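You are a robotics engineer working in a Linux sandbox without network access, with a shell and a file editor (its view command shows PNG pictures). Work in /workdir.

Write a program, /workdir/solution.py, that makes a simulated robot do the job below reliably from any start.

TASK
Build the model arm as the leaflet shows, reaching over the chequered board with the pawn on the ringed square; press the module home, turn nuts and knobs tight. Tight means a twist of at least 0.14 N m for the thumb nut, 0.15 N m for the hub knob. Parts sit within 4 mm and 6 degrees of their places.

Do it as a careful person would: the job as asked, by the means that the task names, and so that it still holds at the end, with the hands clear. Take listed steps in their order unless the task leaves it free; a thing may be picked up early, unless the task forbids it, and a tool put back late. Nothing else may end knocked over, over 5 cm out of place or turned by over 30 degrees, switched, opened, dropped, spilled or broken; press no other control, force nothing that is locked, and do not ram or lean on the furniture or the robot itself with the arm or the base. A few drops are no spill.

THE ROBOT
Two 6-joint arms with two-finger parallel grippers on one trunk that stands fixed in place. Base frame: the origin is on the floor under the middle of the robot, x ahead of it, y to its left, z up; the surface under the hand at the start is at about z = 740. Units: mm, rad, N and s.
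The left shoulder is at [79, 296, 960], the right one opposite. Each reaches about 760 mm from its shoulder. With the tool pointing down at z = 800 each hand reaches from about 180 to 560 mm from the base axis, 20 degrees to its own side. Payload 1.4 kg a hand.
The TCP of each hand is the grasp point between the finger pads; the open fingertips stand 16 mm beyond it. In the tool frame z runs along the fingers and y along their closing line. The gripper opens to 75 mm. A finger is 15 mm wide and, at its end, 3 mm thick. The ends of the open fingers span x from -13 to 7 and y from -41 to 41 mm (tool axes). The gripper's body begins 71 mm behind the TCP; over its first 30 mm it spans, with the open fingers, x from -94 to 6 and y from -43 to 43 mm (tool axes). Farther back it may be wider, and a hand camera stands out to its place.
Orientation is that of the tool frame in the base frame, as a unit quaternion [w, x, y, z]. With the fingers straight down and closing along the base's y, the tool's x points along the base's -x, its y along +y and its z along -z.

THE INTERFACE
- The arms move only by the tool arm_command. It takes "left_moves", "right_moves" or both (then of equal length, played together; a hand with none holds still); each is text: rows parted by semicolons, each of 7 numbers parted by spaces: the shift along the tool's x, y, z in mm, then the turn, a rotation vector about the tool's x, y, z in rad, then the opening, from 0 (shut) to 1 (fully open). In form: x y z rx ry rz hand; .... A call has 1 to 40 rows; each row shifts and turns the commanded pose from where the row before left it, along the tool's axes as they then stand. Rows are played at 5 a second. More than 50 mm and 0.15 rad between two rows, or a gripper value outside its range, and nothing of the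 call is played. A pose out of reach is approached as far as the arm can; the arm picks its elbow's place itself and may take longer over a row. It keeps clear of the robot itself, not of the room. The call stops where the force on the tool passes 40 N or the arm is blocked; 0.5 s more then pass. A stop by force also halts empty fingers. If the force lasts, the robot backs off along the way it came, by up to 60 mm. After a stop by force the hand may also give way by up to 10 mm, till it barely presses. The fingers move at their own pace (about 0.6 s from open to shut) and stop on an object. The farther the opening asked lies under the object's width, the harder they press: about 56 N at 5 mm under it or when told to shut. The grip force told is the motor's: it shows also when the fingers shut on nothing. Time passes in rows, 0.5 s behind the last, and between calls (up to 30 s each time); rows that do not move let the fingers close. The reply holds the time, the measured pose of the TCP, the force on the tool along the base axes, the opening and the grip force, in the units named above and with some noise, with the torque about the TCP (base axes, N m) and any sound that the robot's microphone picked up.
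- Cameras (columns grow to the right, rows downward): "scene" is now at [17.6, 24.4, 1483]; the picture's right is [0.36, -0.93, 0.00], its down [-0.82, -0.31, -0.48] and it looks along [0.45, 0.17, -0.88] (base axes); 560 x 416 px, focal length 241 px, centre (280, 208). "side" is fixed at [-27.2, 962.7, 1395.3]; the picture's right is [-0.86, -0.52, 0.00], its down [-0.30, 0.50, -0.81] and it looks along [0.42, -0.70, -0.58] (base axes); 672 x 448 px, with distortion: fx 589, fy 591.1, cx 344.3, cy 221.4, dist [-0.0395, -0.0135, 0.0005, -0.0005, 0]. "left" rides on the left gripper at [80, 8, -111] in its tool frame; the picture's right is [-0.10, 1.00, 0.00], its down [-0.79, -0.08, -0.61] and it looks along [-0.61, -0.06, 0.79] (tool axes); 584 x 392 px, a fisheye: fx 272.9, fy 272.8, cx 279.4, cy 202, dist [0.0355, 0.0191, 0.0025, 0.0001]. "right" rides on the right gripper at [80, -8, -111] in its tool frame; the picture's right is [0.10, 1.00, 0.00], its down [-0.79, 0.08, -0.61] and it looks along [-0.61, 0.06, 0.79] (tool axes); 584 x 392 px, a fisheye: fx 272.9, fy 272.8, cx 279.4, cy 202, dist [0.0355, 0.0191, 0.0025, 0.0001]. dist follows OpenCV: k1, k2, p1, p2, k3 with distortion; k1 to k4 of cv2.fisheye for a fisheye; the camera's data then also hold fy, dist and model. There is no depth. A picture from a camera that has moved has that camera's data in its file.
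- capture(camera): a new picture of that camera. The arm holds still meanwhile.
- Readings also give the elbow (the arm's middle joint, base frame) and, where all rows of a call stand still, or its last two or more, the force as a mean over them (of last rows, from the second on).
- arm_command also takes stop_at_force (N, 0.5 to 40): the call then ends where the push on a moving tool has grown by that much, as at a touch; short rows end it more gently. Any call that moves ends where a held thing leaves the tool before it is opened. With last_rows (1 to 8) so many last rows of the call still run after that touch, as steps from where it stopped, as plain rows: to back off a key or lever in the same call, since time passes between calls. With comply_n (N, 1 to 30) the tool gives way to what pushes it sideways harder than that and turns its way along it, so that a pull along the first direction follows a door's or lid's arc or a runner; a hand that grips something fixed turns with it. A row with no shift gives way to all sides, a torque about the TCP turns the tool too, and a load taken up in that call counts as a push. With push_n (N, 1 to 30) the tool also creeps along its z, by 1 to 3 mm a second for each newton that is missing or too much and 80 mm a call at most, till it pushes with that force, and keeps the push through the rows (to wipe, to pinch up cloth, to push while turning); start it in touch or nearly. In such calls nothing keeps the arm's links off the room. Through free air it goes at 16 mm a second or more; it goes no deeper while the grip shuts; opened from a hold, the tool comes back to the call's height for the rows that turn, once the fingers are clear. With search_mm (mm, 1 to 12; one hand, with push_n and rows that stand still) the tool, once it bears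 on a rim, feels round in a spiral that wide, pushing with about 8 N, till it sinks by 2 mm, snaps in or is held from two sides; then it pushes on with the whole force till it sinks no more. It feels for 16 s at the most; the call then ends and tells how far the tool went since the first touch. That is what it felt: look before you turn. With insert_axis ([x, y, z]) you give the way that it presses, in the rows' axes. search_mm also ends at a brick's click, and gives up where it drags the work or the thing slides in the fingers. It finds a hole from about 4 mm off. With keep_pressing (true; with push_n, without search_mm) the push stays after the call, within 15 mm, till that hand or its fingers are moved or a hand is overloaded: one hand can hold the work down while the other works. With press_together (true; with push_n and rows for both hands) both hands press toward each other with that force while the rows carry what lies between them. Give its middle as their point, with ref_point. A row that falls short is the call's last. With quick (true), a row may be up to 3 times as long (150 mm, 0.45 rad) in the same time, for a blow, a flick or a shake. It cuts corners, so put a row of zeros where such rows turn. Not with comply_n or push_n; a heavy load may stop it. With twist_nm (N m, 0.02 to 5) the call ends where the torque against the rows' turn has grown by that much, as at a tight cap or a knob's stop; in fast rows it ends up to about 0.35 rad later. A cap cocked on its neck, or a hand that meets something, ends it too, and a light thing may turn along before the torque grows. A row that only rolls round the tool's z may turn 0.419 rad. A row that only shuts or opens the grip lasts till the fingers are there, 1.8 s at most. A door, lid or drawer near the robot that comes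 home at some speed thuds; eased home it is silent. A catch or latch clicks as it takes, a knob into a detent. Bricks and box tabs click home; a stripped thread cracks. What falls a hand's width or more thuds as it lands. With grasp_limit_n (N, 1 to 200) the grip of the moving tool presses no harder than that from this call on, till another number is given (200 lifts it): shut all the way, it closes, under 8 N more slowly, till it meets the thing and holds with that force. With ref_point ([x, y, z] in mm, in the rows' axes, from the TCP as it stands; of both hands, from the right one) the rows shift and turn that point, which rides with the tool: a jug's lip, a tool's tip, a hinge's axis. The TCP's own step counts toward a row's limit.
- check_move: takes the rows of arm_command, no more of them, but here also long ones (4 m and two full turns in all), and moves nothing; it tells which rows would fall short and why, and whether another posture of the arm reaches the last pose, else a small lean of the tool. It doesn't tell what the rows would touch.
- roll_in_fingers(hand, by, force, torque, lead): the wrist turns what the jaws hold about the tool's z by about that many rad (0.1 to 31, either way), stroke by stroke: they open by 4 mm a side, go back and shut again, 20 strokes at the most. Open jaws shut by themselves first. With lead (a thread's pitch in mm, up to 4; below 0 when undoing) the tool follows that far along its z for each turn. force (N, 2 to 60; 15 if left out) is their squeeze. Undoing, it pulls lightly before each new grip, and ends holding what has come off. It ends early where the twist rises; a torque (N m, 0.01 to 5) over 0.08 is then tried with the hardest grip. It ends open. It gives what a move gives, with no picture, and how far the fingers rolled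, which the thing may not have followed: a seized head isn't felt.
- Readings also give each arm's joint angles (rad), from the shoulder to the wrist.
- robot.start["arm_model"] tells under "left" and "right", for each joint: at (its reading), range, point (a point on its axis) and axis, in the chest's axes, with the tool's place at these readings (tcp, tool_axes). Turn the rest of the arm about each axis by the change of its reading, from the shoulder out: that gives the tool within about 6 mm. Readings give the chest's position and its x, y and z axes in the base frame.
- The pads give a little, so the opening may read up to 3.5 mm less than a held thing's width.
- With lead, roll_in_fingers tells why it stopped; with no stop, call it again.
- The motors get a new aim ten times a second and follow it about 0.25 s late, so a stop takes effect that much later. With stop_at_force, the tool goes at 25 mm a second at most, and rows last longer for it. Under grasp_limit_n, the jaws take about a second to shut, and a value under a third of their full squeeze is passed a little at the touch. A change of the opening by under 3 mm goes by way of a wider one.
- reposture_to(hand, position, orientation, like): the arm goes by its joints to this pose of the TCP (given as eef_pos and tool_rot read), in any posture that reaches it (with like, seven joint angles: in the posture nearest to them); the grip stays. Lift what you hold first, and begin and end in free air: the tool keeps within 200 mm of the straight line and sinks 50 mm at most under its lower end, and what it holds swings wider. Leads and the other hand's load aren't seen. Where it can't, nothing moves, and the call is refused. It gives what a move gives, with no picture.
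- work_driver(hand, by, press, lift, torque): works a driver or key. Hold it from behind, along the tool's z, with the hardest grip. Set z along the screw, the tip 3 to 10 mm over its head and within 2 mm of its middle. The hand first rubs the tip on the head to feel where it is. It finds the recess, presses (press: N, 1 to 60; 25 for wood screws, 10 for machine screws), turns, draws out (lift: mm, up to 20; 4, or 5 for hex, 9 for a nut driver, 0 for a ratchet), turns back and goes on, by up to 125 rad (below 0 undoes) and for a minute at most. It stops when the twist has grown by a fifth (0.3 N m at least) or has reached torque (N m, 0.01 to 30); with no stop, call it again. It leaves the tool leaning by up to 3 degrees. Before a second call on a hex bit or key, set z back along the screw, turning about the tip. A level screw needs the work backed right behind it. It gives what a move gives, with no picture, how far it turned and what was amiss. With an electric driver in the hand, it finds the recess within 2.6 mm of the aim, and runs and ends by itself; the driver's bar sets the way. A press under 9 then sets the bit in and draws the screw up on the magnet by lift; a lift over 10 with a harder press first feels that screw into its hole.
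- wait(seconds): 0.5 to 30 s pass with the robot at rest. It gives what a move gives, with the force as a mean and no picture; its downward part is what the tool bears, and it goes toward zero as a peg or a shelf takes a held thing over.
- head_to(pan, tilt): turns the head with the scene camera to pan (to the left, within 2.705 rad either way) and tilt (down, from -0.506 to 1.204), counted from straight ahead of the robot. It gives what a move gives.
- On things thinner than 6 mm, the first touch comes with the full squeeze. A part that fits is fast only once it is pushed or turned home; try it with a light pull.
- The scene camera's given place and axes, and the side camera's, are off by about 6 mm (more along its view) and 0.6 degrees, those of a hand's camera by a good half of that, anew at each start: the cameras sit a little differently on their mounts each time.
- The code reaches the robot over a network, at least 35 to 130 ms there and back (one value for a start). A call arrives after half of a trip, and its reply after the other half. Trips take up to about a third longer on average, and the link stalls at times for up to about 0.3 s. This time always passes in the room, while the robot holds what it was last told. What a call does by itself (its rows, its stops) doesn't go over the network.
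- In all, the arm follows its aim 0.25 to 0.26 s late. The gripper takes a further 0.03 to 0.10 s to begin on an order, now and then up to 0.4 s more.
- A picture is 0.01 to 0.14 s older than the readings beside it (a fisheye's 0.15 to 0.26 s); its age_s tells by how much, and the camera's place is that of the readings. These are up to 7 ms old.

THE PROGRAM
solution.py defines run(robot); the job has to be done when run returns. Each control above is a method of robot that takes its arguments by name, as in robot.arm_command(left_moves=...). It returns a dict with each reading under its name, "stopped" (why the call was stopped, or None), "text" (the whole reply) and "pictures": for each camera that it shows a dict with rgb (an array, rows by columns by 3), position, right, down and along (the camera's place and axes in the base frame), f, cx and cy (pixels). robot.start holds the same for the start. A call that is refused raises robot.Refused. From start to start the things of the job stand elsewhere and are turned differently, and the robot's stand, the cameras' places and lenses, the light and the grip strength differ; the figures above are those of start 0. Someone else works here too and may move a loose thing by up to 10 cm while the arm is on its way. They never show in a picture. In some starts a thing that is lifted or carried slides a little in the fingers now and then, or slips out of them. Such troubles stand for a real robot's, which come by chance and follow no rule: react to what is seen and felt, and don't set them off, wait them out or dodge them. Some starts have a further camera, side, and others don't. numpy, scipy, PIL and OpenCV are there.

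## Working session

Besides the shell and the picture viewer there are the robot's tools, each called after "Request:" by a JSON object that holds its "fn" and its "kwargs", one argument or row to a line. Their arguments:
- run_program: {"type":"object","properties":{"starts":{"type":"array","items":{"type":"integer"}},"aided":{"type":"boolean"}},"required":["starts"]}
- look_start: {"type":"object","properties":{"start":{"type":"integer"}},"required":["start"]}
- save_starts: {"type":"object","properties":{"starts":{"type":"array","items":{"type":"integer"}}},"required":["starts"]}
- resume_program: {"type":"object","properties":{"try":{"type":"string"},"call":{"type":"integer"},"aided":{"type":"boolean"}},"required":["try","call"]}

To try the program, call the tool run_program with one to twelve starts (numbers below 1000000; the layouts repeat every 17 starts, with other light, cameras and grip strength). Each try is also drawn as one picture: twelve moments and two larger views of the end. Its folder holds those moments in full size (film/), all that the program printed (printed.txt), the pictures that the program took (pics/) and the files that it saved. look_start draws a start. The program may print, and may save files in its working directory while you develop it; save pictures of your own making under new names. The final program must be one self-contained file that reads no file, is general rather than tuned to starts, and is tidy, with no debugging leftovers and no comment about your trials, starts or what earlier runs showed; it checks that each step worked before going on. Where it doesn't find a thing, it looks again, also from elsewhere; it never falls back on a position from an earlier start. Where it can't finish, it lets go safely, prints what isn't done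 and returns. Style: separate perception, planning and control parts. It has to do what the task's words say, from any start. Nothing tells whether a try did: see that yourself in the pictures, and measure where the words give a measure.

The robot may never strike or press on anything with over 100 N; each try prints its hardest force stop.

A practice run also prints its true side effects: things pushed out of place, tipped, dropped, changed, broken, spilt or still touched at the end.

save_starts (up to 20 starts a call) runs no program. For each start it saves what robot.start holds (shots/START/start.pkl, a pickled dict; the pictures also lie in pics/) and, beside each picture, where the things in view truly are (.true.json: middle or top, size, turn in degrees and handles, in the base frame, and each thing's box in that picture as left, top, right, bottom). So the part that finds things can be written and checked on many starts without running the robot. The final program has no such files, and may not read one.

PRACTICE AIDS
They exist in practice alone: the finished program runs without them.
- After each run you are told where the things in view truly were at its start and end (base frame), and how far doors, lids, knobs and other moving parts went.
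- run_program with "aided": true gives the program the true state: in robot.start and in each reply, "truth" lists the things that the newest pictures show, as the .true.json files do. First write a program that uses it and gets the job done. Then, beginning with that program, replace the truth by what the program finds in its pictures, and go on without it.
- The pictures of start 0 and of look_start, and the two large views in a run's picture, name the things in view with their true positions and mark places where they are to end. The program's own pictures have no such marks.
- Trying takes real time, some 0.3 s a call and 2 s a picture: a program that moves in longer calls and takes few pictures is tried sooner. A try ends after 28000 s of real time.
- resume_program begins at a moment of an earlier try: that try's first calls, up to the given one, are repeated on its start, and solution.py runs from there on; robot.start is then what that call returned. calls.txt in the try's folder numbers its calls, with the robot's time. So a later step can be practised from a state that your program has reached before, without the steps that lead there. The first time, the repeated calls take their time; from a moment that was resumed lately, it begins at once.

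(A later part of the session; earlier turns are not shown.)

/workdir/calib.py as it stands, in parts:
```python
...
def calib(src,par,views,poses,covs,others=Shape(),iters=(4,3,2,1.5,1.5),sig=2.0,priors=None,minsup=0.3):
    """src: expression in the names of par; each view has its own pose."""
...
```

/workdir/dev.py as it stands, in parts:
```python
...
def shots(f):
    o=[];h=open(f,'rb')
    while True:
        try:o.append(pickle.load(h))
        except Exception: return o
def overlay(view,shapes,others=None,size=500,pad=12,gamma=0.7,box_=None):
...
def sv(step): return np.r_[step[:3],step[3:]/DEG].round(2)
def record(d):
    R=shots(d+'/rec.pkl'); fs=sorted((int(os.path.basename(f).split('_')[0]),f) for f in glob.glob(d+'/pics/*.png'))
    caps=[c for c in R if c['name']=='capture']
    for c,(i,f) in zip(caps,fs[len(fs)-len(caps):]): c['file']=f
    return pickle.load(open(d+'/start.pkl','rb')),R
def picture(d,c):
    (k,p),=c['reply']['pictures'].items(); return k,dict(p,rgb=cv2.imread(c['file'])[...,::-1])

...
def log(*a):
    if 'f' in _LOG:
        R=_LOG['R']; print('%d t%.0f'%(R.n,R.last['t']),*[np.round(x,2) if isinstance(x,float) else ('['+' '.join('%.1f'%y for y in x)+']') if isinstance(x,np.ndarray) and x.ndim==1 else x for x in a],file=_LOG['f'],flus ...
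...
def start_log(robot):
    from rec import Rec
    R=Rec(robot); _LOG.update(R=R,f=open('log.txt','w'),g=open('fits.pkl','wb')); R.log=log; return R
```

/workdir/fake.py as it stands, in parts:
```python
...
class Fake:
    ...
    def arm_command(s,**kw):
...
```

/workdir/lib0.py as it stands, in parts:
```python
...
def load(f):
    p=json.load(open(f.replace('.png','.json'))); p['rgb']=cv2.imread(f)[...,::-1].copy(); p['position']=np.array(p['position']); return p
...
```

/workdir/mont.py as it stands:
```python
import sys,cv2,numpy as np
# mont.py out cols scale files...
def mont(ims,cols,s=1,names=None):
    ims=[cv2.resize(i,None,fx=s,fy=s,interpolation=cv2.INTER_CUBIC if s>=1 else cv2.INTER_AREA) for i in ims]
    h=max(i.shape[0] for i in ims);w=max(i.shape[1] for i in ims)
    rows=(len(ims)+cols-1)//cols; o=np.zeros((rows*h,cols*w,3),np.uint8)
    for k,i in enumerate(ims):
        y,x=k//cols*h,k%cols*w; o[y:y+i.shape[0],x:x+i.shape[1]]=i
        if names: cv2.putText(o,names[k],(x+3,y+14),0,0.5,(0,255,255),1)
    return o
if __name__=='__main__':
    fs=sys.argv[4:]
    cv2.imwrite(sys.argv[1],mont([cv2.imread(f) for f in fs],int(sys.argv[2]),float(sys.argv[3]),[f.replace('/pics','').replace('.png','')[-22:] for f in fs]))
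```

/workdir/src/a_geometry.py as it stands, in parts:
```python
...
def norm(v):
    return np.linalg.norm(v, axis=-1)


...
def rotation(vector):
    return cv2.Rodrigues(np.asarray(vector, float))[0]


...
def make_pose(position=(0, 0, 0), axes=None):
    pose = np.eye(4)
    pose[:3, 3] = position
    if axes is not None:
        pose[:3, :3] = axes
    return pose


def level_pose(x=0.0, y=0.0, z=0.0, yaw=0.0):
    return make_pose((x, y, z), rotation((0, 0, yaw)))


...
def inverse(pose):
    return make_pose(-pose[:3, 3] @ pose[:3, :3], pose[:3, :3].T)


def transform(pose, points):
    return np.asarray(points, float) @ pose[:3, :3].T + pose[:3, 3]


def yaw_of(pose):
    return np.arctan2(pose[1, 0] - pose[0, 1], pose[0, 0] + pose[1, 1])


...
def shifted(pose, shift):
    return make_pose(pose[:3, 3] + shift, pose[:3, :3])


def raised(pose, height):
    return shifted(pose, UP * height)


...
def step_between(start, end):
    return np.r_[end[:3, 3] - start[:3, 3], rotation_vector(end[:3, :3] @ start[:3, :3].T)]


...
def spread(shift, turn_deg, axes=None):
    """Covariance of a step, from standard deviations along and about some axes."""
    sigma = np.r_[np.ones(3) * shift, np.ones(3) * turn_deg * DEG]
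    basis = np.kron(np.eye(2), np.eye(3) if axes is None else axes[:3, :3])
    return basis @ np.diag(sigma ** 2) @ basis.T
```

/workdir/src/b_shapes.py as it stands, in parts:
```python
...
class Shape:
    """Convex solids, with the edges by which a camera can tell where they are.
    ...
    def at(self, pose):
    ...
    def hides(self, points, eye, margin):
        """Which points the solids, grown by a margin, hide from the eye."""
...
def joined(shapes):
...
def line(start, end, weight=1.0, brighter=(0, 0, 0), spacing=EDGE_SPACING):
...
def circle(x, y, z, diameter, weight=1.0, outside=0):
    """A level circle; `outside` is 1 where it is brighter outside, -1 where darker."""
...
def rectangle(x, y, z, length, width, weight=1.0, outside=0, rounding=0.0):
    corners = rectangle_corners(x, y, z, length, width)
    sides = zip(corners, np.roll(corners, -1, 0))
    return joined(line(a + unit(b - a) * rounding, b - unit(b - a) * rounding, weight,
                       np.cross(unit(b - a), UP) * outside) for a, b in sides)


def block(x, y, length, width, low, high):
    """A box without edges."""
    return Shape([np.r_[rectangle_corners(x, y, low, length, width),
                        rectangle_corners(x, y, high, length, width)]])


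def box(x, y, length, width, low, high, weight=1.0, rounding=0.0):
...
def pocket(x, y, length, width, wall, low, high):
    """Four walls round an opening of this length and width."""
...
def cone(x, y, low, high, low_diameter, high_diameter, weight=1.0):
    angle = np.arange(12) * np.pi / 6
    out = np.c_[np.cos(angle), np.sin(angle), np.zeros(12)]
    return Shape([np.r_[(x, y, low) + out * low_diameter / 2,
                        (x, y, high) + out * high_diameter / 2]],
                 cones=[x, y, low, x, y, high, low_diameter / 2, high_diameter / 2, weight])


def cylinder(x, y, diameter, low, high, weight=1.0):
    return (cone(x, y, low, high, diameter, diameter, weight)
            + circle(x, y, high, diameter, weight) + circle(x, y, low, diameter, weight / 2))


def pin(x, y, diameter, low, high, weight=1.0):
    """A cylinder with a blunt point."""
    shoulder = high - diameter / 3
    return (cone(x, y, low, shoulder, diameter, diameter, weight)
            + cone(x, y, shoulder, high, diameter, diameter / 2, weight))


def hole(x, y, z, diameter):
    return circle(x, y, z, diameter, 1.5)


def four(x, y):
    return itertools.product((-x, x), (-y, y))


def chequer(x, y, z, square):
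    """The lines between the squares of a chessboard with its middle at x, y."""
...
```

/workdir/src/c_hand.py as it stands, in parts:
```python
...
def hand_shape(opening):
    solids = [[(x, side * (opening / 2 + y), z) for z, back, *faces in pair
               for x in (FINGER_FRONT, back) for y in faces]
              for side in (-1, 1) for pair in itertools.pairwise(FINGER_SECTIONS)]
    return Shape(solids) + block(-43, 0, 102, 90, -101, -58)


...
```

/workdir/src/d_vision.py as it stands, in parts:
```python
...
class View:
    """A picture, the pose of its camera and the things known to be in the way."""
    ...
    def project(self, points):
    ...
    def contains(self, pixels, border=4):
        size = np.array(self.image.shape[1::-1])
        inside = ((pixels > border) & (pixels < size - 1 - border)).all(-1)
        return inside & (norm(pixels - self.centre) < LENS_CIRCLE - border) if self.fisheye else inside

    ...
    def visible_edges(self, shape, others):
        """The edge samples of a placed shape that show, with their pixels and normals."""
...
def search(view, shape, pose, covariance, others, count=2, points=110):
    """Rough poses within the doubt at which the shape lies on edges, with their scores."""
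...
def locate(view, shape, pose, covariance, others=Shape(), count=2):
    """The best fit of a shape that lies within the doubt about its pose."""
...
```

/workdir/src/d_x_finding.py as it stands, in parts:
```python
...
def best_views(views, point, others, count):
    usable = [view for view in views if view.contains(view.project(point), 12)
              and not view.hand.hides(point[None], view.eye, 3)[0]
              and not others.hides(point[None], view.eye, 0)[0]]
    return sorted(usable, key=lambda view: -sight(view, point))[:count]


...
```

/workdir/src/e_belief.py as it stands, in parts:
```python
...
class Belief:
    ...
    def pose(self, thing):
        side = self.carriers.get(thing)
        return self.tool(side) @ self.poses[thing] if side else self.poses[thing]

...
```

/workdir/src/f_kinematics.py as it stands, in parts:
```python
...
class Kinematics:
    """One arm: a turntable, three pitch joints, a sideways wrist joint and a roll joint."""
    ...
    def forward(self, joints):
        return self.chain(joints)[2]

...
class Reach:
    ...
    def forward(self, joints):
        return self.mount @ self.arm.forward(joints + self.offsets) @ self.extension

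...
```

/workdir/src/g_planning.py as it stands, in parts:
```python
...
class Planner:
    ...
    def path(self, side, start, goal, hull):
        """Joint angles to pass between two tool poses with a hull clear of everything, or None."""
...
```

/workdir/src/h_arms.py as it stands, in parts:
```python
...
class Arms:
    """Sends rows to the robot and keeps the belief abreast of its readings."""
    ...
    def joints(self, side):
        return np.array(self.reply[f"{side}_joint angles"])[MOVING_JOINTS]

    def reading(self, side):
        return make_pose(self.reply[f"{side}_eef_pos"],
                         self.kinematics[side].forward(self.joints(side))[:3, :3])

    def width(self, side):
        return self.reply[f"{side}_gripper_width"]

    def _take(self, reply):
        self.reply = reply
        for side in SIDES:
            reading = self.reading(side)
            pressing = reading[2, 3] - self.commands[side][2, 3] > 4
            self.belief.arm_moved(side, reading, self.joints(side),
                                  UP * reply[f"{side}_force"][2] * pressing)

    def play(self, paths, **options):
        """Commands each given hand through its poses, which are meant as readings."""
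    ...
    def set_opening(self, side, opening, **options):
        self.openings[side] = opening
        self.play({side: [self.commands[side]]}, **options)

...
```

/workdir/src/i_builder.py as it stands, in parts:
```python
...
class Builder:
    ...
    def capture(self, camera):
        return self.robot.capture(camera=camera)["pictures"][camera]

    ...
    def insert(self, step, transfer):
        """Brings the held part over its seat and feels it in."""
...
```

```bash
cd /workdir; cat > t31.py <<'EOF'
from calib import *
VV=[];PP=[];OO=[]
SH={s.name:s.kind.shape for s in STEPS}
for s in (13,1,15,6,16,0,12):
    d='runs/007_start%d'%s; start,R=record(d); F=shots(d+'/fits.pkl'); RR={c['n']:c for c in R}; seen=[]
    for f in F:
        if f[1]==BOARD and f[4]>0.7 and f[0]<145:
            k,p=picture(d,RR[f[0]]); v=View(p,f[2]); v.hand=Shape(f[5])
            e=transform(inverse(f[3]),v.eye)
            if any(norm(e-x)<15 for x in seen): continue
            if len(v.visible_edges(BASEBOARD.shape.at(f[3]),Shape())[0])<800: continue
            seen.append(e)
            VV.append(v); PP.append(raised(f[3],-2)); OO.append(joined(SH[g[1]].at(g[3]) for g in F if g[0]==f[0] and g[1]!=BOARD))
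print(len(VV))
src='''(box(0, 0, L, W, z0, z1, 0.5) + chequer(cx, cy, 20.1, 18)
    + rectangle(cx, cy, 20.1, fr, fr, outside=1)
    + pocket(px, py, pl, pw, pt, 20, ph)
    + pocket(bx, by, bl, bw, bt, 20, bh)
    + joined(cylinder(sx, sy + y, pd, 20, h1)
             + pin(sx, sy + y, d1, h1, h2) for y in (-sp, sp))
    + joined(cylinder(x + dx, y + dy, sd, 20, h3) + pin(x + dx, y + dy, d2, h3, h4)
             for x, y in four(a, b)))'''
par=dict(L=309.4,W=189.4,z0=2,z1=19.6,cx=67,cy=-11,fr=157.6,px=-100.15,py=47.1,pl=43.3,pw=23.3,pt=2.65,ph=39.9,bx=-42.1,by=-45,bl=33.3,bw=59.4,bt=2.75,bh=26.4,sx=-90.15,sy=47.1,pd=11.8,h1=55,d1=4.9,h2=74,sp=33,dx=-110.2,dy=-53,sd=7.7,h3=24.5,d2=4,h4=32,a=26,b=16)
sh,P,par,sup=calib(src,par,VV,PP,[spread(3,1)]*len(VV),OO,iters=(2,2,1.5,1.5))
pickle.dump((VV[:0],P,par),open('v/board2.pkl','wb'))
ims=[]
order=np.argsort([norm(v.eye-transform(p,(-90,14,74))) for v,p in zip(VV,P)])
for i in order:
    v,p=VV[i],P[i]
    for y in (14,80):
        q=transform(p,(-90,y,68))
        if v.contains(v.project(q),25) and not (v.hand+OO[i]).hides(q[None]+[0,0,5],v.eye,2)[0] and len(ims)<12:
            ims+= [overlay(v,[Shape()],size=300,box_=(*v.project(q),22)),overlay(v,[sh.at(p)],size=300,box_=(*v.project(q),22))]
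order=np.argsort([norm(v.eye-transform(p,(-110,-53,30))) for v,p in zip(VV,P)])
for i in order:
    v,p=VV[i],P[i]
    for x,y in four(26,16):
        q=transform(p,(-110+x,-53+y,27))
        if v.contains(v.project(q),25) and not (v.hand+OO[i]).hides(q[None]+[0,0,5],v.eye,2)[0] and len(ims)<16:
            ims+= [overlay(v,[Shape()],size=300,box_=(*v.project(q),18)),overlay(v,[sh.at(p)],size=300,box_=(*v.project(q),18))]
cv2.imwrite('v/show.png',mont(ims,4))
EOF
time python t31.py
```

```text
79
L=309.53(0.06) W=189.32(0.05) z0=2.60(0.10) z1=19.12(0.03) cx=67.06(0.02) cy=-11.04(0.02) fr=157.69(0.03) px=-100.09(0.03) py=47.03(0.03) pl=43.16(0.04) pw=23.26(0.04) pt=2.62(0.02) ph=39.81(0.03) bx=-42.04(0.03) by=-45.13(0.02) bl=33.77(0.04) bw=59.78(0.04) bt=2.41(0.02) bh=26.45(0.02) sx=-90.04(0.03) sy=47.06(0.03) pd=11.81(0.02) h1=54.86(0.04) d1=5.05(0.03) h2=74.54(0.10) sp=33.04(0.01) dx=-110.11(0.03) dy=-53.05(0.03) sd=7.47(0.02) h3=24.18(0.04) d2=4.79(0.06) h4=30.34(0.09) a=26.02(0.02) b=16.02(0.02) | support [0.73 0.84 0.93]
real	0m23.117s
user	0m22.525s
sys	0m0.474s
```

View /workdir/v/show.png

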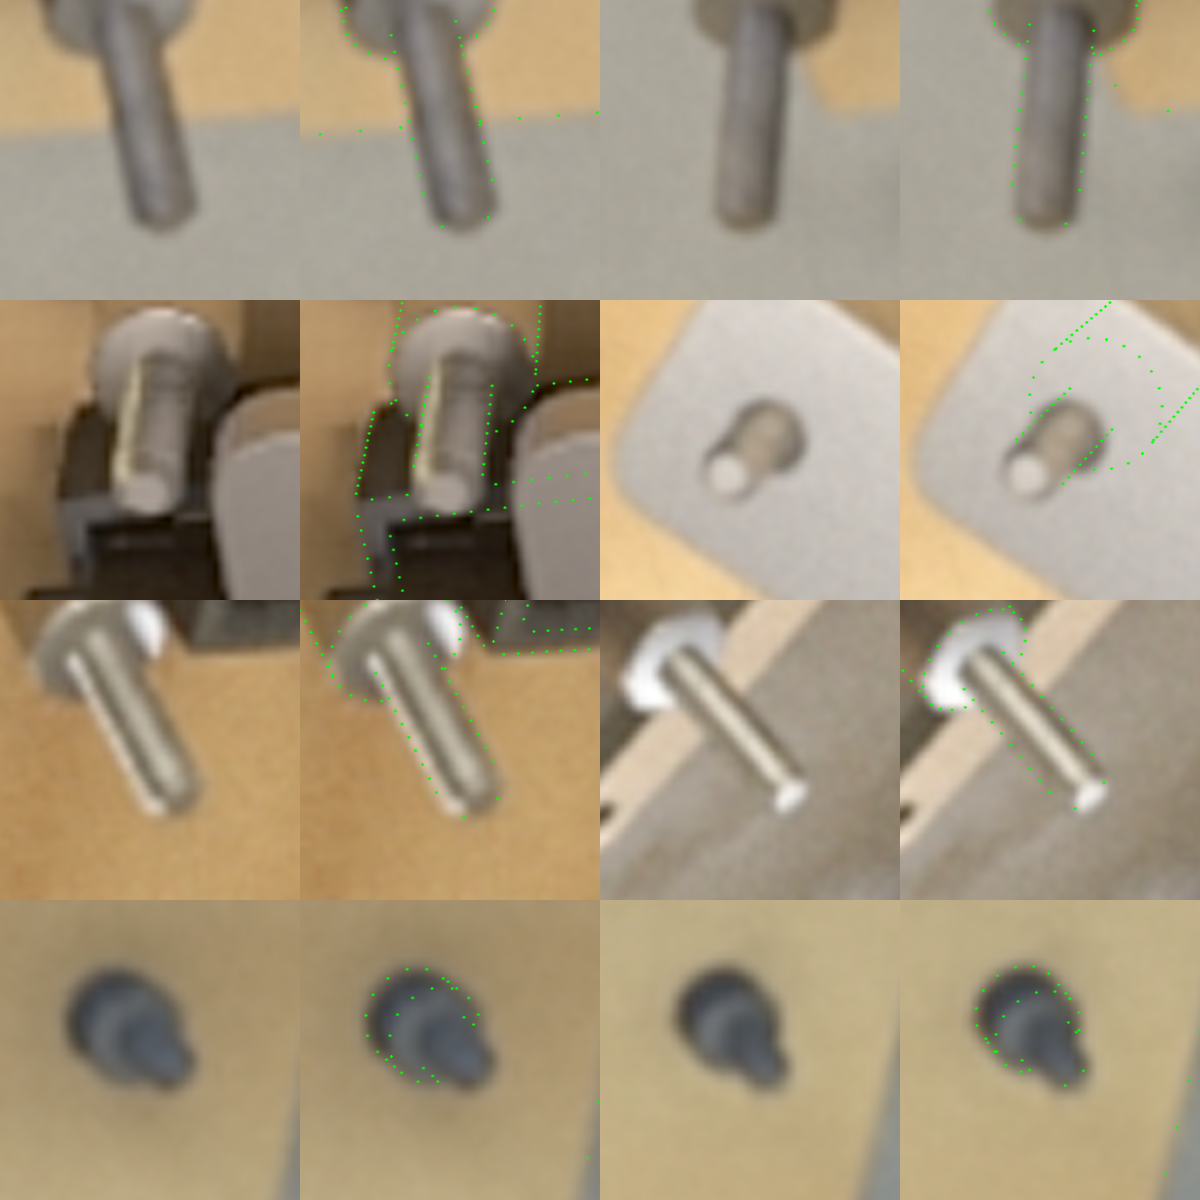

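```bash
cd /workdir; python - <<'EOF'
import re
s=open('src/b_shapes.py').read()
a=s.index('def pin('); b=s.index('def hole(')
s=s[:a]+'''def pin(x, y, diameter, low, high, weight=1.0, top=None):
    """A rod that stands on something; `top` is the diameter of its end, if it tapers."""
    return (cone(x, y, low, high - 0.3, diameter, top or diameter, weight)
            + circle(x, y, high - 0.2, (top or diameter) - 0.3, weight / 2))


'''+s[b:]
open('src/b_shapes.py','w').write(s)
EOF
cat > t32.py <<'EOF'
from calib import *
M={
'PAWN':('''cone(0, 0, 0, h0, d0, d0) + circle(0, 0, 0.5, d0) + cone(0, 0, 4, 14, d1, d2)
    + cone(0, 0, 14.3, 16, d3, d3, 0.5) + cone(0, 0, 19, 22.5, d4, d4)
    + cone(0, 0, 22.5, 25, 8, 4, 0.3) + circle(0, 0, h1, d5)''',dict(h0=3,d0=13.8,d1=10.4,d2=5.4,d3=8.8,d4=8.6,h1=21.8,d5=8.4)),
'BATTERY':('box(0, 0, l, w, 0, h) + joined(line((-15, y, h), (15, y, h)) for y in (-s, s))',dict(l=32,w=58,h=18.5,s=11.7)),
'DRIVER_BOARD':('''box(0, 0, l, w, 0, h, rounding=2) + joined(hole(x, y, h, d) for x, y in four(a, b))
    + box(x1, 0, l1, w1, h, h1) + box(x2, 0, l2, w2, h, h2)
    + cylinder(x3, y3, d3, h, h3)''',dict(l=62,w=42,h=2,d=5,a=26,b=16,x1=8,l1=15.7,w1=7.8,h1=8.5,x2=-24.5,l2=9,w2=18,h2=15,x3=-12,y3=12,d3=7.2,h3=13.3)),
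'MODULE':('box(0, 0, l, w, 0, h) + rectangle(0, 0, h, a, b, outside=-1)',dict(l=22.2,w=14.2,h=18,a=14.3,b=10.3)),
'ELBOW_SERVO':('''box(0, 0, l, w, 0, h) + box(0, 0, l1, w1, h1, h2) + cylinder(x, 0, d, h, h3)
    + box(x, 0, s, s, h3, h4) + pin(x, 0, d1, h4, h5, 2)
    + joined(circle(u, v, h2, 3.1) for u, v in four(a, b))''',dict(l=40,w=20,h=35,l1=54,w1=18,h1=24,h2=26.4,x=10,d=15.6,h3=42.6,s=7.9,h4=50,d1=5,h5=72,a=23.7,b=4.8)),
'CLAMP_BAR':('box(0, 0, l, w, 0, h, rounding=5) + hole(0, 0, h, d) + hole(0, -a, h, e) + hole(0, a, h, e)',dict(l=24.8,w=88,h=6.8,d=17.2,a=33,e=5.8)),
'THUMB_NUT':('cylinder(0, 0, d, 0, h) + hole(0, 0, h2, e)',dict(d=20.6,h=11.5,e=5,h2=11.6)),
'HORN':('''cylinder(0, 0, d, 0, h) + rectangle(0, 0, h, s, s, 3)
    + joined(pin(x, y, e, h, h1,top=f) for x, y in four(a, a))''',dict(d=33.5,h=8.8,s=7.8,e=4.2,f=4,h1=15,a=8.5)),
'UPPER_ARM':('''box(x, 0, l, w, 0, h, rounding=4) + pocket(px, 0, pl, pw, pt, h, ph) + hole(0, 0, h, e) + joined(hole(u, v, h, f) for u, v in four(a, a))
    + cylinder(cx, 0, cd, h, ch) + pin(cx, 0, pd, ch, h2,top=t)''',dict(x=34,l=220,w=31,h=7,px=120,pl=43,pw=23,pt=2.7,ph=27,e=5.5,f=4.6,a=8.5,cx=-58,cd=29.4,ch=11.2,pd=7.8,h2=47,t=7.5)),
'HUB_KNOB':('cylinder(0, 0, d, 0, h) + hole(0, 0, h2, e)',dict(d=25.3,h=13.6,e=5,h2=13.7)),
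'COUNTERWEIGHT':('cylinder(0, 0, d, 0, h) + hole(0, 0, h2, e)',dict(d=30,h=14.8,e=8.2,h2=14.9)),
'FOREARM':('''box(x, 0, l, w, 0, h, rounding=4) + pocket(px, 0, pl, pw, pt, h, ph)
    + pocket(qx, 0, ql, qw, qt, h, qh) + hole(0, 0, h, e) + joined(hole(u, v, h, f) for u, v in four(a, a))''',dict(x=19.6,l=162,w=29,h=7,px=85,pl=23.5,pw=17.6,pt=2.6,ph=17.4,qx=-45,ql=26,qw=15,qt=2,qh=16.2,e=5.5,f=4.6,a=8.5)),
'FINGER_SERVO':('box(0, 0, l, w, 0, h) + cylinder(0, 0, d, h, h1) + pin(0, 0, e, h1, h2,top=t)',dict(l=23,w=12,h=22.5,d=11,h1=25.5,e=4,h2=37,t=3.8)),
'PUSH_ROD':('box(0, 0, l, w, 0, h, rounding=3) + hole(-a, 0, h, e) + hole(a, 0, h, e)',dict(l=142,w=12,h=6.7,a=65,e=4.8)),
'LOADED_STAND':('''box(0, 0, L, W, 0, H) + pocket(0, 0, pl, pw, pt, H, ph)+(box(0, 0, l, w, h0, h1) + box(0, 0, l1, w1, 45, h0) + block(0, 0, 20, 14, 0, 45)
    + cylinder(0, 0, d, h1, h2) + pin(0, 0, e, h2, h3,top=t)).at(level_pose(z=8))''',dict(L=60,W=60.5,H=4.5,pl=25,pw=18.7,pt=7.1,ph=59.5,l=28,w=22,h0=74.5,h1=87.5,l1=20.1,w1=15.3,d=11,h2=90.5,e=4,h3=102,t=3.8)),
}
names=sys.argv[1:] or list(M)
D={k:([],[]) for k in names}
for n in (0,1,2,3,4,5,6,7,8,10):
    out,B=pickle.load(open('v/survey%d.pkl'%n,'rb')); V=[]; F=pickle.load(open('v/found%d.pkl'%n,'rb'))[2]
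    for p,C,T in out: v=View(p,raised(C,2)); v.hand=hand_shape(75).at(raised(T,2)); V.append(v)
    for name,P in F:
        if name not in D: continue
        k=globals()[name]
        for v in best_views(V,transform(P,k.shape.middle),Shape(),3):
            f=locate(v,k.shape,P,spread([3,3,.4],[.1,.1,3]),count=4); D[name][0].append(v); D[name][1].append(level_pose(*f.pose[:2,3],740,yaw_of(f.pose)))
    for v in V: v.__dict__.pop('edge_maps',None)
for name in names:
    VV,PP=D[name]; print(name,len(VV),end=' ')
    calib('('+M[name][0]+')',M[name][1],VV,PP,[spread([2,2,.3],[.1,.1,3])]*len(VV),iters=(2,2,1.5,1.5,1.5))
EOF
time python t32.py | sed 's/([0-9.]*)//g'
```

```text
PAWN 30 h0=3.00 d0=12.63 d1=11.32 d2=4.24 d3=8.47 d4=7.98 h1=22.23 d5=7.89 | support [0.73 0.84 0.88]
BATTERY 29 l=32.59 w=58.84 h=16.91 s=11.81 | support [0.74 0.86 0.94]
DRIVER_BOARD 30 l=63.00 w=42.61 h=0.43 d=3.71 a=26.12 b=16.07 x1=8.19 l1=15.85 w1=8.07 h1=7.39 x2=-24.63 l2=8.86 w2=17.92 h2=15.04 x3=-12.04 y3=12.01 d3=7.02 h3=13.10 | support [0.64 0.8  0.9 ]
MODULE 30 l=22.43 w=14.61 h=18.28 a=14.40 b=10.42 | support [0.61 0.76 0.86]
ELBOW_SERVO 30 l=40.12 w=20.18 h=34.73 l1=54.28 w1=18.72 h1=25.59 h2=26.48 x=10.00 d=15.72 h3=42.92 s=7.71 h4=51.08 d1=4.83 h5=71.71 a=23.73 b=4.80 | support [0.53 0.71 0.79]
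CLAMP_BAR 30 l=24.83 w=88.09 h=6.46 d=17.01 a=33.09 e=5.09 | support [0.78 0.92 0.97]
THUMB_NUT 60 d=20.65 h=10.70 e=4.47 h2=11.12 | support [0.7  0.83 0.88]
HORN 60 d=34.01 h=8.77 s=7.49 e=3.97 f=4.03 h1=15.44 a=8.44 | support [0.75 0.85 0.93]
UPPER_ARM 30 x=34.30 l=222.09 w=31.35 h=7.30 px=120.60 pl=42.68 pw=22.80 pt=3.03 ph=27.23 e=4.58 f=3.97 a=8.56 cx=-58.42 cd=29.70 ch=11.60 pd=7.71 h2=46.56 t=7.61 | support [0.57 0.81 0.91]
HUB_KNOB 60 d=24.84 h=13.14 e=4.37 h2=13.81 | support [0.67 0.85 0.89]
COUNTERWEIGHT 60 d=30.29 h=14.26 e=7.35 h2=14.73 | support [0.75 0.87 0.95]
FOREARM 30 x=19.21 l=162.38 w=28.90 h=7.86 px=85.03 pl=22.60 pw=16.84 pt=3.16 ph=17.87 qx=-45.01 ql=25.04 qw=14.16 qt=2.64 qh=16.92 e=4.74 f=4.03 a=8.50 | support [0.73 0.77 0.86]
FINGER_SERVO 30 l=23.09 w=11.87 h=22.70 d=11.01 h1=25.33 e=3.63 h2=36.64 t=3.53 | support [0.71 0.79 0.84]
PUSH_ROD 30 l=142.81 w=12.56 h=6.22 a=65.22 e=4.26 | support [0.82 0.94 0.96]
LOADED_STAND 30 L=60.02 W=59.76 H=7.11 pl=24.40 pw=18.48 pt=7.29 ph=61.47 l=27.52 w=21.57 h0=75.02 h1=88.29 l1=19.88 w1=14.45 d=10.99 h2=91.47 e=3.90 h3=101.94 t=2.70 | support [0.7  0.8  0.92]
real	1m11.832s
user	1m9.827s
sys	0m0.832s
```

```bash
cd /workdir; head -5 runs/007_start12/calls.txt | cut -c1-200; sed -n 72,74p runs/007_start12/calls.txt | cut -c1-200; cat > exp.py <<'EOF'
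from dev import *
def resumed(robot,run,call):
    """Arms at a moment of an earlier run."""
    start,RR=record('/workdir/runs/'+run); R=start_log(robot); now=R.start; R.start=start
    A=Arms(R)
    for c in RR[:call]:
        if c['name']=='arm_command':
            for s in SIDES:
                for row in c['kw'].get(s+'_moves','').split(';'):
                    if row.strip():
                        r=np.array(row.split(),float); A.commands[s]=A.commands[s]@make_pose(r[:3],rotation(r[3:6])); A.openings[s]=r[6]*75
    A._take(now); return R,A
def tr(r,*names): return [(t['name'][:9],t['centre'],t['yaw'],t['tilt']) for t in r.get('truth',[]) if any(n in t['name'] for n in names)]
EOF
cat > solution.py <<'EOF'
import sys; sys.path.insert(0,'/workdir')
from exp import *
def run(robot):
    R,A=resumed(robot,'007_start12',72); s='left'; z=A.reading(s)
    print(sv(step_between(z,A.commands[s])),tr(A.reply,'clamp','base'))
    R.capture(camera=s)
    def show(r): A._take(r); print(round(r['t'],1),sv(step_between(z,A.reading(s))),r[s+'_force'],r['stopped'],tr(r,'clamp','base'))
    show(R.arm_command(left_moves='0 0 0 0 0 0 0',push_n=6,search_mm=4,insert_axis=list(-z[2,:3])))
    show(R.arm_command(left_moves='0 0 0 0 0 0 0;0 0 0 0 0 0 0'))
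    for i in range(4): show(R.arm_command(left_moves='%f %f %f 0 0 0 0'%tuple(2*z[2,:3])))
    print(open('log.txt').read())
EOF
```

```text
1 3.6 s arm_command
2 4.7 s head_to
3 4.8 s capture
4 10.5 s arm_command
5 10.5 s capture
72 116.1 s arm_command
73 117.7 s arm_command
74 122.0 s arm_command
```

Request:
{"fn": "resume_program", "kwargs": {
  "try": "007_start12",
  "call": 72,
  "aided": true
}}

```text
start 12: the program ran to its end; ended at 137 s after 7 calls; force stops 0; side effects: arm strap is still touched; picture: runs/008_start12/film.png
truly, at the start (base frame, mm): chequered baseboard middle [487.0, 80.0, 777.0], turned -90.0 degrees; model pawn middle [301.0, 171.0, 752.0], turned 48.0 degrees; driver board middle [341.0, 432.0, 748.0], turned -112.0 degrees; battery pack middle [337.0, 253.0, 749.0], turned -91.0 degrees; shoulder servo middle [607.0, 371.0, 776.0], turned -16.0 degrees; clamp bar middle [462.0, 333.0, 743.0], turned -136.0 degrees; servo horn middle [577.0, 277.0, 748.0], turned -63.0 degrees; upper arm middle [503.0, 472.0, 763.0], turned 4.0 degrees; counterweight middle [341.0, -34.0, 747.0], turned 75.0 degrees; counterweight middle [524.0, -323.0, 747.0], turned 62.0 degrees; elbow servo middle [475.0, -165.0, 776.0], turned 41.0 degrees; servo horn middle [451.0, -275.0, 748.0], turned -46.0 degrees; forearm middle [328.0, -296.0, 749.0], turned -55.0 degrees; finger servo middle [304.0, 120.0, 758.0], turned -35.0 degrees; model gripper middle [564.0, -177.0, 799.0], turned -68.0 degrees; push rod middle [663.0, 170.0, 743.0], turned 106.0 degrees
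truly, at the end (base frame, mm): chequered baseboard middle [487.0, 80.0, 777.0], turned -90.0 degrees; model pawn middle [301.0, 171.0, 752.0], turned 48.0 degrees; driver board middle [341.0, 432.0, 748.0], turned -112.0 degrees; battery pack middle [337.0, 253.0, 749.0], turned -91.0 degrees; shoulder servo middle [534.0, 180.0, 796.0], turned -90.0 degrees; clamp bar middle [537.0, 169.0, 820.0], turned -89.0 degrees; servo horn middle [577.0, 277.0, 748.0], turned -63.0 degrees; upper arm middle [503.0, 472.0, 763.0], turned 4.0 degrees; counterweight middle [341.0, -34.0, 747.0], turned 75.0 degrees; counterweight middle [524.0, -323.0, 747.0], turned 62.0 degrees; elbow servo middle [475.0, -165.0, 776.0], turned 41.0 degrees; servo horn middle [451.0, -275.0, 748.0], turned -46.0 degrees; forearm middle [328.0, -296.0, 749.0], turned -55.0 degrees; finger servo middle [304.0, 120.0, 758.0], turned -35.0 degrees; model gripper middle [564.0, -177.0, 799.0], turned -68.0 degrees; push rod middle [663.0, 170.0, 743.0], turned 106.0 degrees
[-0.57  0.93 -3.43 -0.3   0.34 -0.19] [('chequered', [487.0, 80.0, 777.0], -90.0, 0), ('clamp bar', [536.0, 169.0, 818.0], -90.0, 0)]
133.4 [-1.4  -1.7  -0.5  -0.58 -4.89  0.41] [-2.0, 2.0, 4.9] None [('chequered', [487.0, 80.0, 777.0], -90.0, 0), ('clamp bar', [537.0, 169.0, 820.0], -89.0, 4)]
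134.4 [-1.4  -1.9  -0.4  -0.61 -5.    0.42] [0.3, 0.9, 5.7] None [('chequered', [487.0, 80.0, 777.0], -90.0, 0), ('clamp bar', [537.0, 169.0, 820.0], -89.0, 4)]
135.1 [-1.7  -1.9  -0.6  -0.58 -5.    0.31] [-4.2, 2.9, 4.5] None [('chequered', [487.0, 80.0, 777.0], -90.0, 0), ('clamp bar', [537.0, 169.0, 820.0], -89.0, 4)]
135.9 [-1.6  -1.9  -0.3  -0.6  -5.05  0.31] [-0.1, 0.8, 5.7] None [('chequered', [487.0, 80.0, 777.0], -90.0, 0), ('clamp bar', [537.0, 169.0, 820.0], -89.0, 4)]
136.6 [-1.8  -2.   -0.3  -0.6  -5.05  0.31] [0.3, 1.3, 4.3] None [('chequered', [487.0, 80.0, 777.0], -90.0, 0), ('clamp bar', [537.0, 169.0, 820.0], -89.0, 4)]
137.4 [-2.   -1.8  -0.3  -0.48 -4.67  0.3 ] [2.2, 0.3, 3.3] None [('chequered', [487.0, 80.0, 777.0], -90.0, 0), ('clamp bar', [537.0, 169.0, 820.0], -89.0, 3)]
2 t133   TEXT the left tool went since the first touch: [0.2, 0.1, 1.9]
```

```bash
cd /workdir; cat > t33.py <<'EOF'
from dev import *
import matplotlib
EOF
python t33.py 2>&1 | tail -1
cat > t33.py <<'EOF'
from dev import *
import re
rows=[]
for s_ in (13,1,15,6,16,0,12):
    d='runs/007_start%d'%s_; start,R=record(d)
    free={int(l.split()[0]) for l in open(d+'/log.txt') if re.search('line |pick near|follow drift',l) and l[0].isdigit() and not ('line' in l and float(l.split('[')[1].split()[2])<3.5)}
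    chest=make_pose(start['chest position']); K={s:Kinematics(start['arm_model'][s],chest) for s in SIDES}
    J=lambda r,s:np.array(r[s+'_joint angles'])[MOVING_JOINTS]
    rd=lambda r,s:make_pose(r[s+'_eef_pos'],K[s].forward(J(r,s))[:3,:3])
    C={s:rd(start,s) for s in SIDES}; last=start
    loc=[]
    for c in R:
        if c['name']!='arm_command': continue
        for s in SIDES:
            if s+'_moves' not in c['kw']: continue
            q0=K[s].joints(C[s])
            rs=c['kw'][s+'_moves'].split(';')
            for row in rs:
                r=np.array(row.split(),float); C[s]=C[s]@make_pose(r[:3],rotation(r[3:6]))
            if c['n'] in free and c['n']<135: loc.append((s=='left',len(rs),K[s].joints(C[s])-K[s].joints(rd(c['reply'],s)),J(c['reply'],s)-J(last,s),K[s].joints(C[s])-q0))
        last=c['reply']
    for side in (0,1):
        l=[x for x in loc if x[0]==side]
        if len(l)>8:
            m=np.median([x[2] for x in l],0); rows+=[(x[1],x[2]-m,x[3],x[4]) for x in l]; print(s_,side,len(l),m*1000)
im=np.full((800,1200,3),255,np.uint8)
for j in range(6):
    ox,oy=j%3*400+200,j//3*400+200
    cv2.line(im,(ox-190,oy),(ox+190,oy),(0,0,0)); cv2.line(im,(ox,oy-190),(ox,oy+190),(0,0,0))
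    for t in range(-10,11,5): cv2.line(im,(ox-4,oy+t*15),(ox+4,oy+t*15),(0,0,0))
    for n,e,dq,dc in rows:
        x=np.clip(dc[j]*1000*8,-190,190); cv2.circle(im,(int(ox+x),int(oy-e[j]*15000)),2,(0,0,255) if n>3 else (255,0,0),-1)
cv2.imwrite('v/show.png',im)
EOF
python t33.py
```

```text
ModuleNotFoundError: No module named 'matplotlib'
13 1 16 [ 1.3   2.69  3.28 -1.95  1.97  0.29]
1 1 14 [-4.26 -2.49  7.57 -7.45  0.49  0.62]
6 1 24 [ 1.01 -0.78  4.46 -1.68  2.26 -2.47]
16 1 33 [  7.39   1.13   9.94  -7.39 -26.12   5.38]
0 1 15 [ 4.78 -5.32  1.3  -1.3   6.49  2.71]
12 1 22 [ -1.78   3.23 -11.16   4.29  -1.92   0.89]
```

View /workdir/v/show.png

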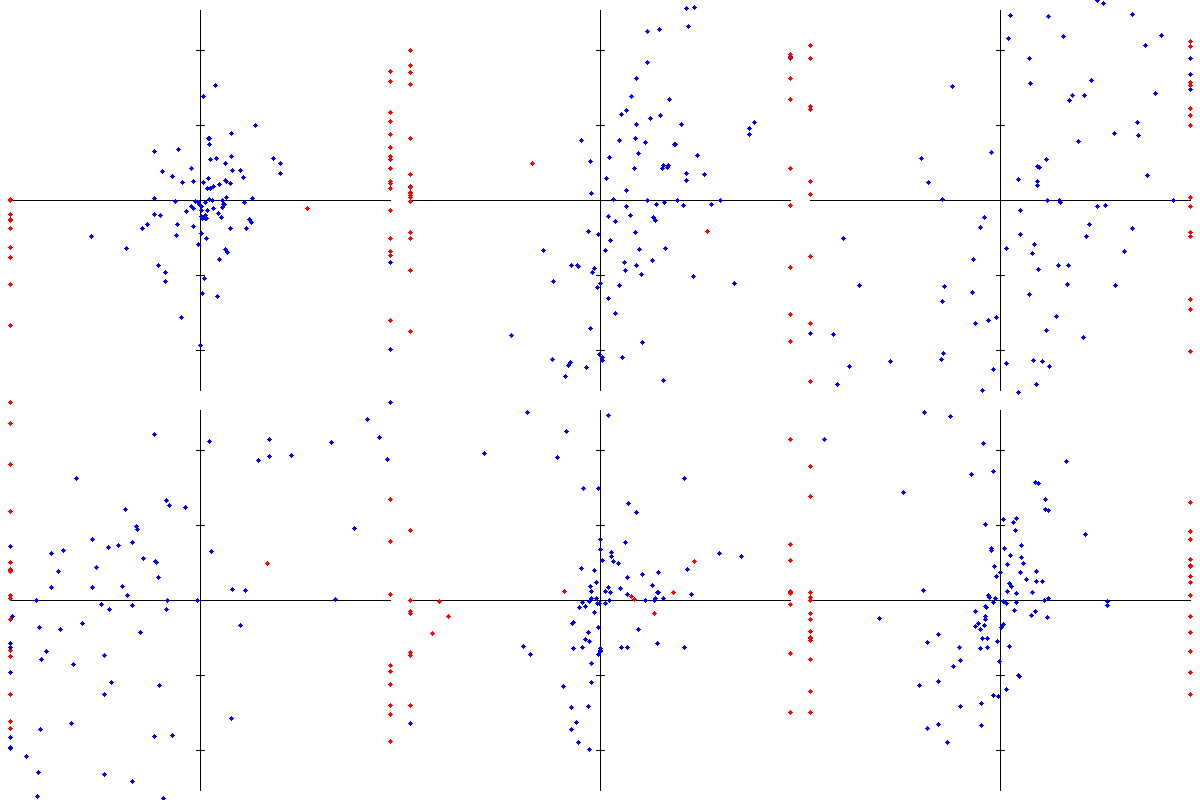

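```bash
cd /workdir; cat > solution.py <<'EOF'
import sys; sys.path.insert(0,'/workdir')
from exp import *
def run(robot):
    R,A=resumed(robot,'007_start6',136); s='left'; z=A.reading(s); K=A.kinematics[s]
    R.capture(camera=s)
    def show(t): r=A.reply; log(t,'roll %.0f'%(A.joints(s)[5]/DEG),'lag %.1f'%((K.joints(A.commands[s])-K.joints(A.reading(s)))[5]/DEG),step_between(z,A.reading(s))[:3],r[s+'_force'],r[s+'_torque'],A.width(s),r[s+'_grip_force'],tr(r,'base')[0][1:])
    log(K.limits[5]/DEG)
    show('start'); c=raised(z,-3); roll=A.joints(s)[5]
    at=lambda a:c@level_pose(yaw=a*DEG)
    for stroke in range(12):
        A.set_opening(s,33); A.play({s:[at(-60)]}); show('open')
        R.capture(camera=s)
        A.set_opening(s,0,grasp_limit_n=12 if stroke<10 else 20); show('shut')
        for a in (-20,20,60,100): A.play({s:[at(a)]}); show('turn')
EOF
```

```text
(no output)
```

Request:
{"fn": "resume_program", "kwargs": {
  "try": "007_start6",
  "call": 136,
  "aided": true
}}

```text
start 6: the program crashed; ended at 235 s after 6 calls; force stops 0; side effects: arm nut1 is still touched; picture: runs/009_start6/film.png
truly, at the start (base frame, mm): chequered baseboard middle [437.0, 130.0, 777.0], turned -90.0 degrees; model pawn middle [439.0, -193.0, 752.0], turned 159.0 degrees; driver board middle [273.0, 341.0, 748.0], turned 93.0 degrees; battery pack middle [261.0, 173.0, 749.0], turned -76.0 degrees; shoulder servo middle [591.0, 233.0, 776.0], turned 54.0 degrees; clamp bar middle [346.0, 624.0, 743.0], turned 155.0 degrees; servo horn middle [457.0, 592.0, 748.0], turned -85.0 degrees; upper arm middle [442.0, 490.0, 763.0], turned -1.0 degrees; counterweight middle [351.0, -253.0, 747.0], turned 162.0 degrees; counterweight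 middle [250.0, 8.0, 747.0], turned 37.0 degrees; elbow servo middle [339.0, -155.0, 776.0], turned 164.0 degrees; servo horn middle [364.0, -68.0, 748.0], turned 29.0 degrees; forearm middle [555.0, -313.0, 749.0], turned 1.0 degrees; finger servo middle [278.0, -100.0, 758.0], turned 1.0 degrees; model gripper middle [454.0, -87.0, 799.0], turned -108.0 degrees; push rod middle [579.0, 44.0, 743.0], turned -92.0 degrees
truly, at the end (base frame, mm): chequered baseboard middle [437.0, 130.0, 777.0], turned -90.0 degrees; model pawn middle [439.0, -193.0, 752.0], turned 159.0 degrees; driver board middle [273.0, 341.0, 748.0], turned 93.0 degrees; battery pack middle [261.0, 173.0, 749.0], turned -76.0 degrees; shoulder servo middle [484.0, 230.0, 796.0], turned -90.0 degrees; clamp bar middle [485.0, 220.0, 799.0], turned 91.0 degrees; servo horn middle [457.0, 592.0, 748.0], turned -85.0 degrees; upper arm middle [442.0, 490.0, 763.0], turned -1.0 degrees; counterweight middle [351.0, -253.0, 747.0], turned 162.0 degrees; counterweight middle [250.0, 8.0, 747.0], turned 37.0 degrees; elbow servo middle [339.0, -155.0, 776.0], turned 164.0 degrees; servo horn middle [364.0, -68.0, 748.0], turned 29.0 degrees; forearm middle [555.0, -313.0, 749.0], turned 1.0 degrees; finger servo middle [278.0, -100.0, 758.0], turned 1.0 degrees; model gripper middle [454.0, -87.0, 799.0], turned -108.0 degrees; push rod middle [579.0, 44.0, 743.0], turned -92.0 degrees
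Traceback (most recent call last):
  File "solution.py", line 14, in run
    for a in (-20,20,60,100): A.play({s:[at(a)]}); show('turn')
                              ~~~~~~^^^^^^^^^^^^^
  File "/workdir/src/h_arms.py", line 67, in play
    self._call(dict(zip(sides, zip(*poses[first:first + CALL_ROWS]))), options)
    ~~~~~~~~~~^^^^^^^^^^^^^^^^^^^^^^^^^^^^^^^^^^^^^^^^^^^^^^^^^^^^^^^^^^^^^^^^^
  File "/workdir/src/h_arms.py", line 83, in _call
    raise Setback(trouble)
dev.Setback: stopped in row 4 (left hand): the held thing left the tool; the commanded pose is now the measured one
```

```bash
cd /workdir; cut -c1-150 runs/009_start6/log.txt
```

```text
1 t229 [-118.0 118.0]
1 t229 start roll -36 lag 0.1 [0.0 0.0 0.0] [-4.9, 1.4, 0.4] [-0.05, -0.29, 0.02] 20.4 60.2 ([437.0, 130.0, 777.0], -90.0, 0)
3 t233 open roll 19 lag 0.2 [-1.8 0.8 -6.5] [-1.4, -0.4, -0.1] [0.05, -0.05, -0.05] 33.4 0.1 ([437.0, 130.0, 777.0], -90.0, 0)
5 t234 shut roll 18 lag 1.1 [-1.4 2.8 -5.3] [-3.3, 2.0, -0.3] [0.0, -0.02, -0.21] 27.8 10.5 ([437.0, 130.0, 777.0], -90.0, 0)
6 t236   TEXT stopped in row 4 (left hand): the held thing left the tool; the commanded pose is now the measured one
```

```bash
cd /workdir; cat > solution.py <<'EOF'
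import sys; sys.path.insert(0,'/workdir')
from exp import *
def run(robot):
    R,A=resumed(robot,'007_start6',136); s='left'; z=A.reading(s); K=A.kinematics[s]
    R.capture(camera=s)
    def show(t): r=A.reply; log(t,'roll %.0f'%(A.joints(s)[5]/DEG),'lag %.1f'%((K.joints(A.commands[s])-K.joints(A.reading(s)))[5]/DEG),step_between(z,A.reading(s))[:3],r[s+'_force'],r[s+'_torque'][2],A.width(s),r[s+'_grip_force'],*tr(r,'base')[0][1:])
    show('start'); c=raised(z,2); roll=A.joints(s)[5]
    at=lambda a:c@level_pose(yaw=a*DEG)
    for stroke in range(12):
        A.set_opening(s,33); A.play({s:[at(-60)]}); c=shifted(c,-0.7*step_between(z,A.reading(s))[:3]); A.play({s:[at(-60)]}); show('open')
        R.capture(camera=s)
        A.set_opening(s,0,grasp_limit_n=12 if stroke<10 else 20); show('shut')
        for a in (0,60):
            try: A.play({s:[at(a)]})
            except Setback: pass
            show('turn')
EOF
```

```text
(no output)
```

Request:
{"fn": "resume_program", "kwargs": {
  "try": "007_start6",
  "call": 136,
  "aided": true
}}

```text
start 6: the program ran to its end; ended at 364 s after 85 calls; force stops 0; side effects: arm nut1 is still touched; picture: runs/010_start6/film.png
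truly, at the start (base frame, mm): chequered baseboard middle [437.0, 130.0, 777.0], turned -90.0 degrees; model pawn middle [439.0, -193.0, 752.0], turned 159.0 degrees; driver board middle [273.0, 341.0, 748.0], turned 93.0 degrees; battery pack middle [261.0, 173.0, 749.0], turned -76.0 degrees; shoulder servo middle [591.0, 233.0, 776.0], turned 54.0 degrees; clamp bar middle [346.0, 624.0, 743.0], turned 155.0 degrees; servo horn middle [457.0, 592.0, 748.0], turned -85.0 degrees; upper arm middle [442.0, 490.0, 763.0], turned -1.0 degrees; counterweight middle [351.0, -253.0, 747.0], turned 162.0 degrees; counterweight middle [250.0, 8.0, 747.0], turned 37.0 degrees; elbow servo middle [339.0, -155.0, 776.0], turned 164.0 degrees; servo horn middle [364.0, -68.0, 748.0], turned 29.0 degrees; forearm middle [555.0, -313.0, 749.0], turned 1.0 degrees; finger servo middle [278.0, -100.0, 758.0], turned 1.0 degrees; model gripper middle [454.0, -87.0, 799.0], turned -108.0 degrees; push rod middle [579.0, 44.0, 743.0], turned -92.0 degrees
truly, at the end (base frame, mm): chequered baseboard middle [438.0, 129.0, 777.0], turned -90.0 degrees; model pawn middle [439.0, -193.0, 752.0], turned 159.0 degrees; driver board middle [273.0, 341.0, 748.0], turned 93.0 degrees; battery pack middle [261.0, 173.0, 749.0], turned -76.0 degrees; shoulder servo middle [485.0, 229.0, 796.0], turned -90.0 degrees; clamp bar middle [485.0, 219.0, 799.0], turned 90.0 degrees; servo horn middle [457.0, 592.0, 748.0], turned -85.0 degrees; upper arm middle [442.0, 490.0, 763.0], turned -1.0 degrees; counterweight middle [351.0, -253.0, 747.0], turned 162.0 degrees; counterweight middle [250.0, 8.0, 747.0], turned 37.0 degrees; elbow servo middle [339.0, -155.0, 776.0], turned 164.0 degrees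; servo horn middle [364.0, -68.0, 748.0], turned 29.0 degrees; forearm middle [555.0, -313.0, 749.0], turned 1.0 degrees; finger servo middle [278.0, -100.0, 758.0], turned 1.0 degrees; model gripper middle [454.0, -87.0, 799.0], turned -108.0 degrees; push rod middle [579.0, 44.0, 743.0], turned -92.0 degrees
```

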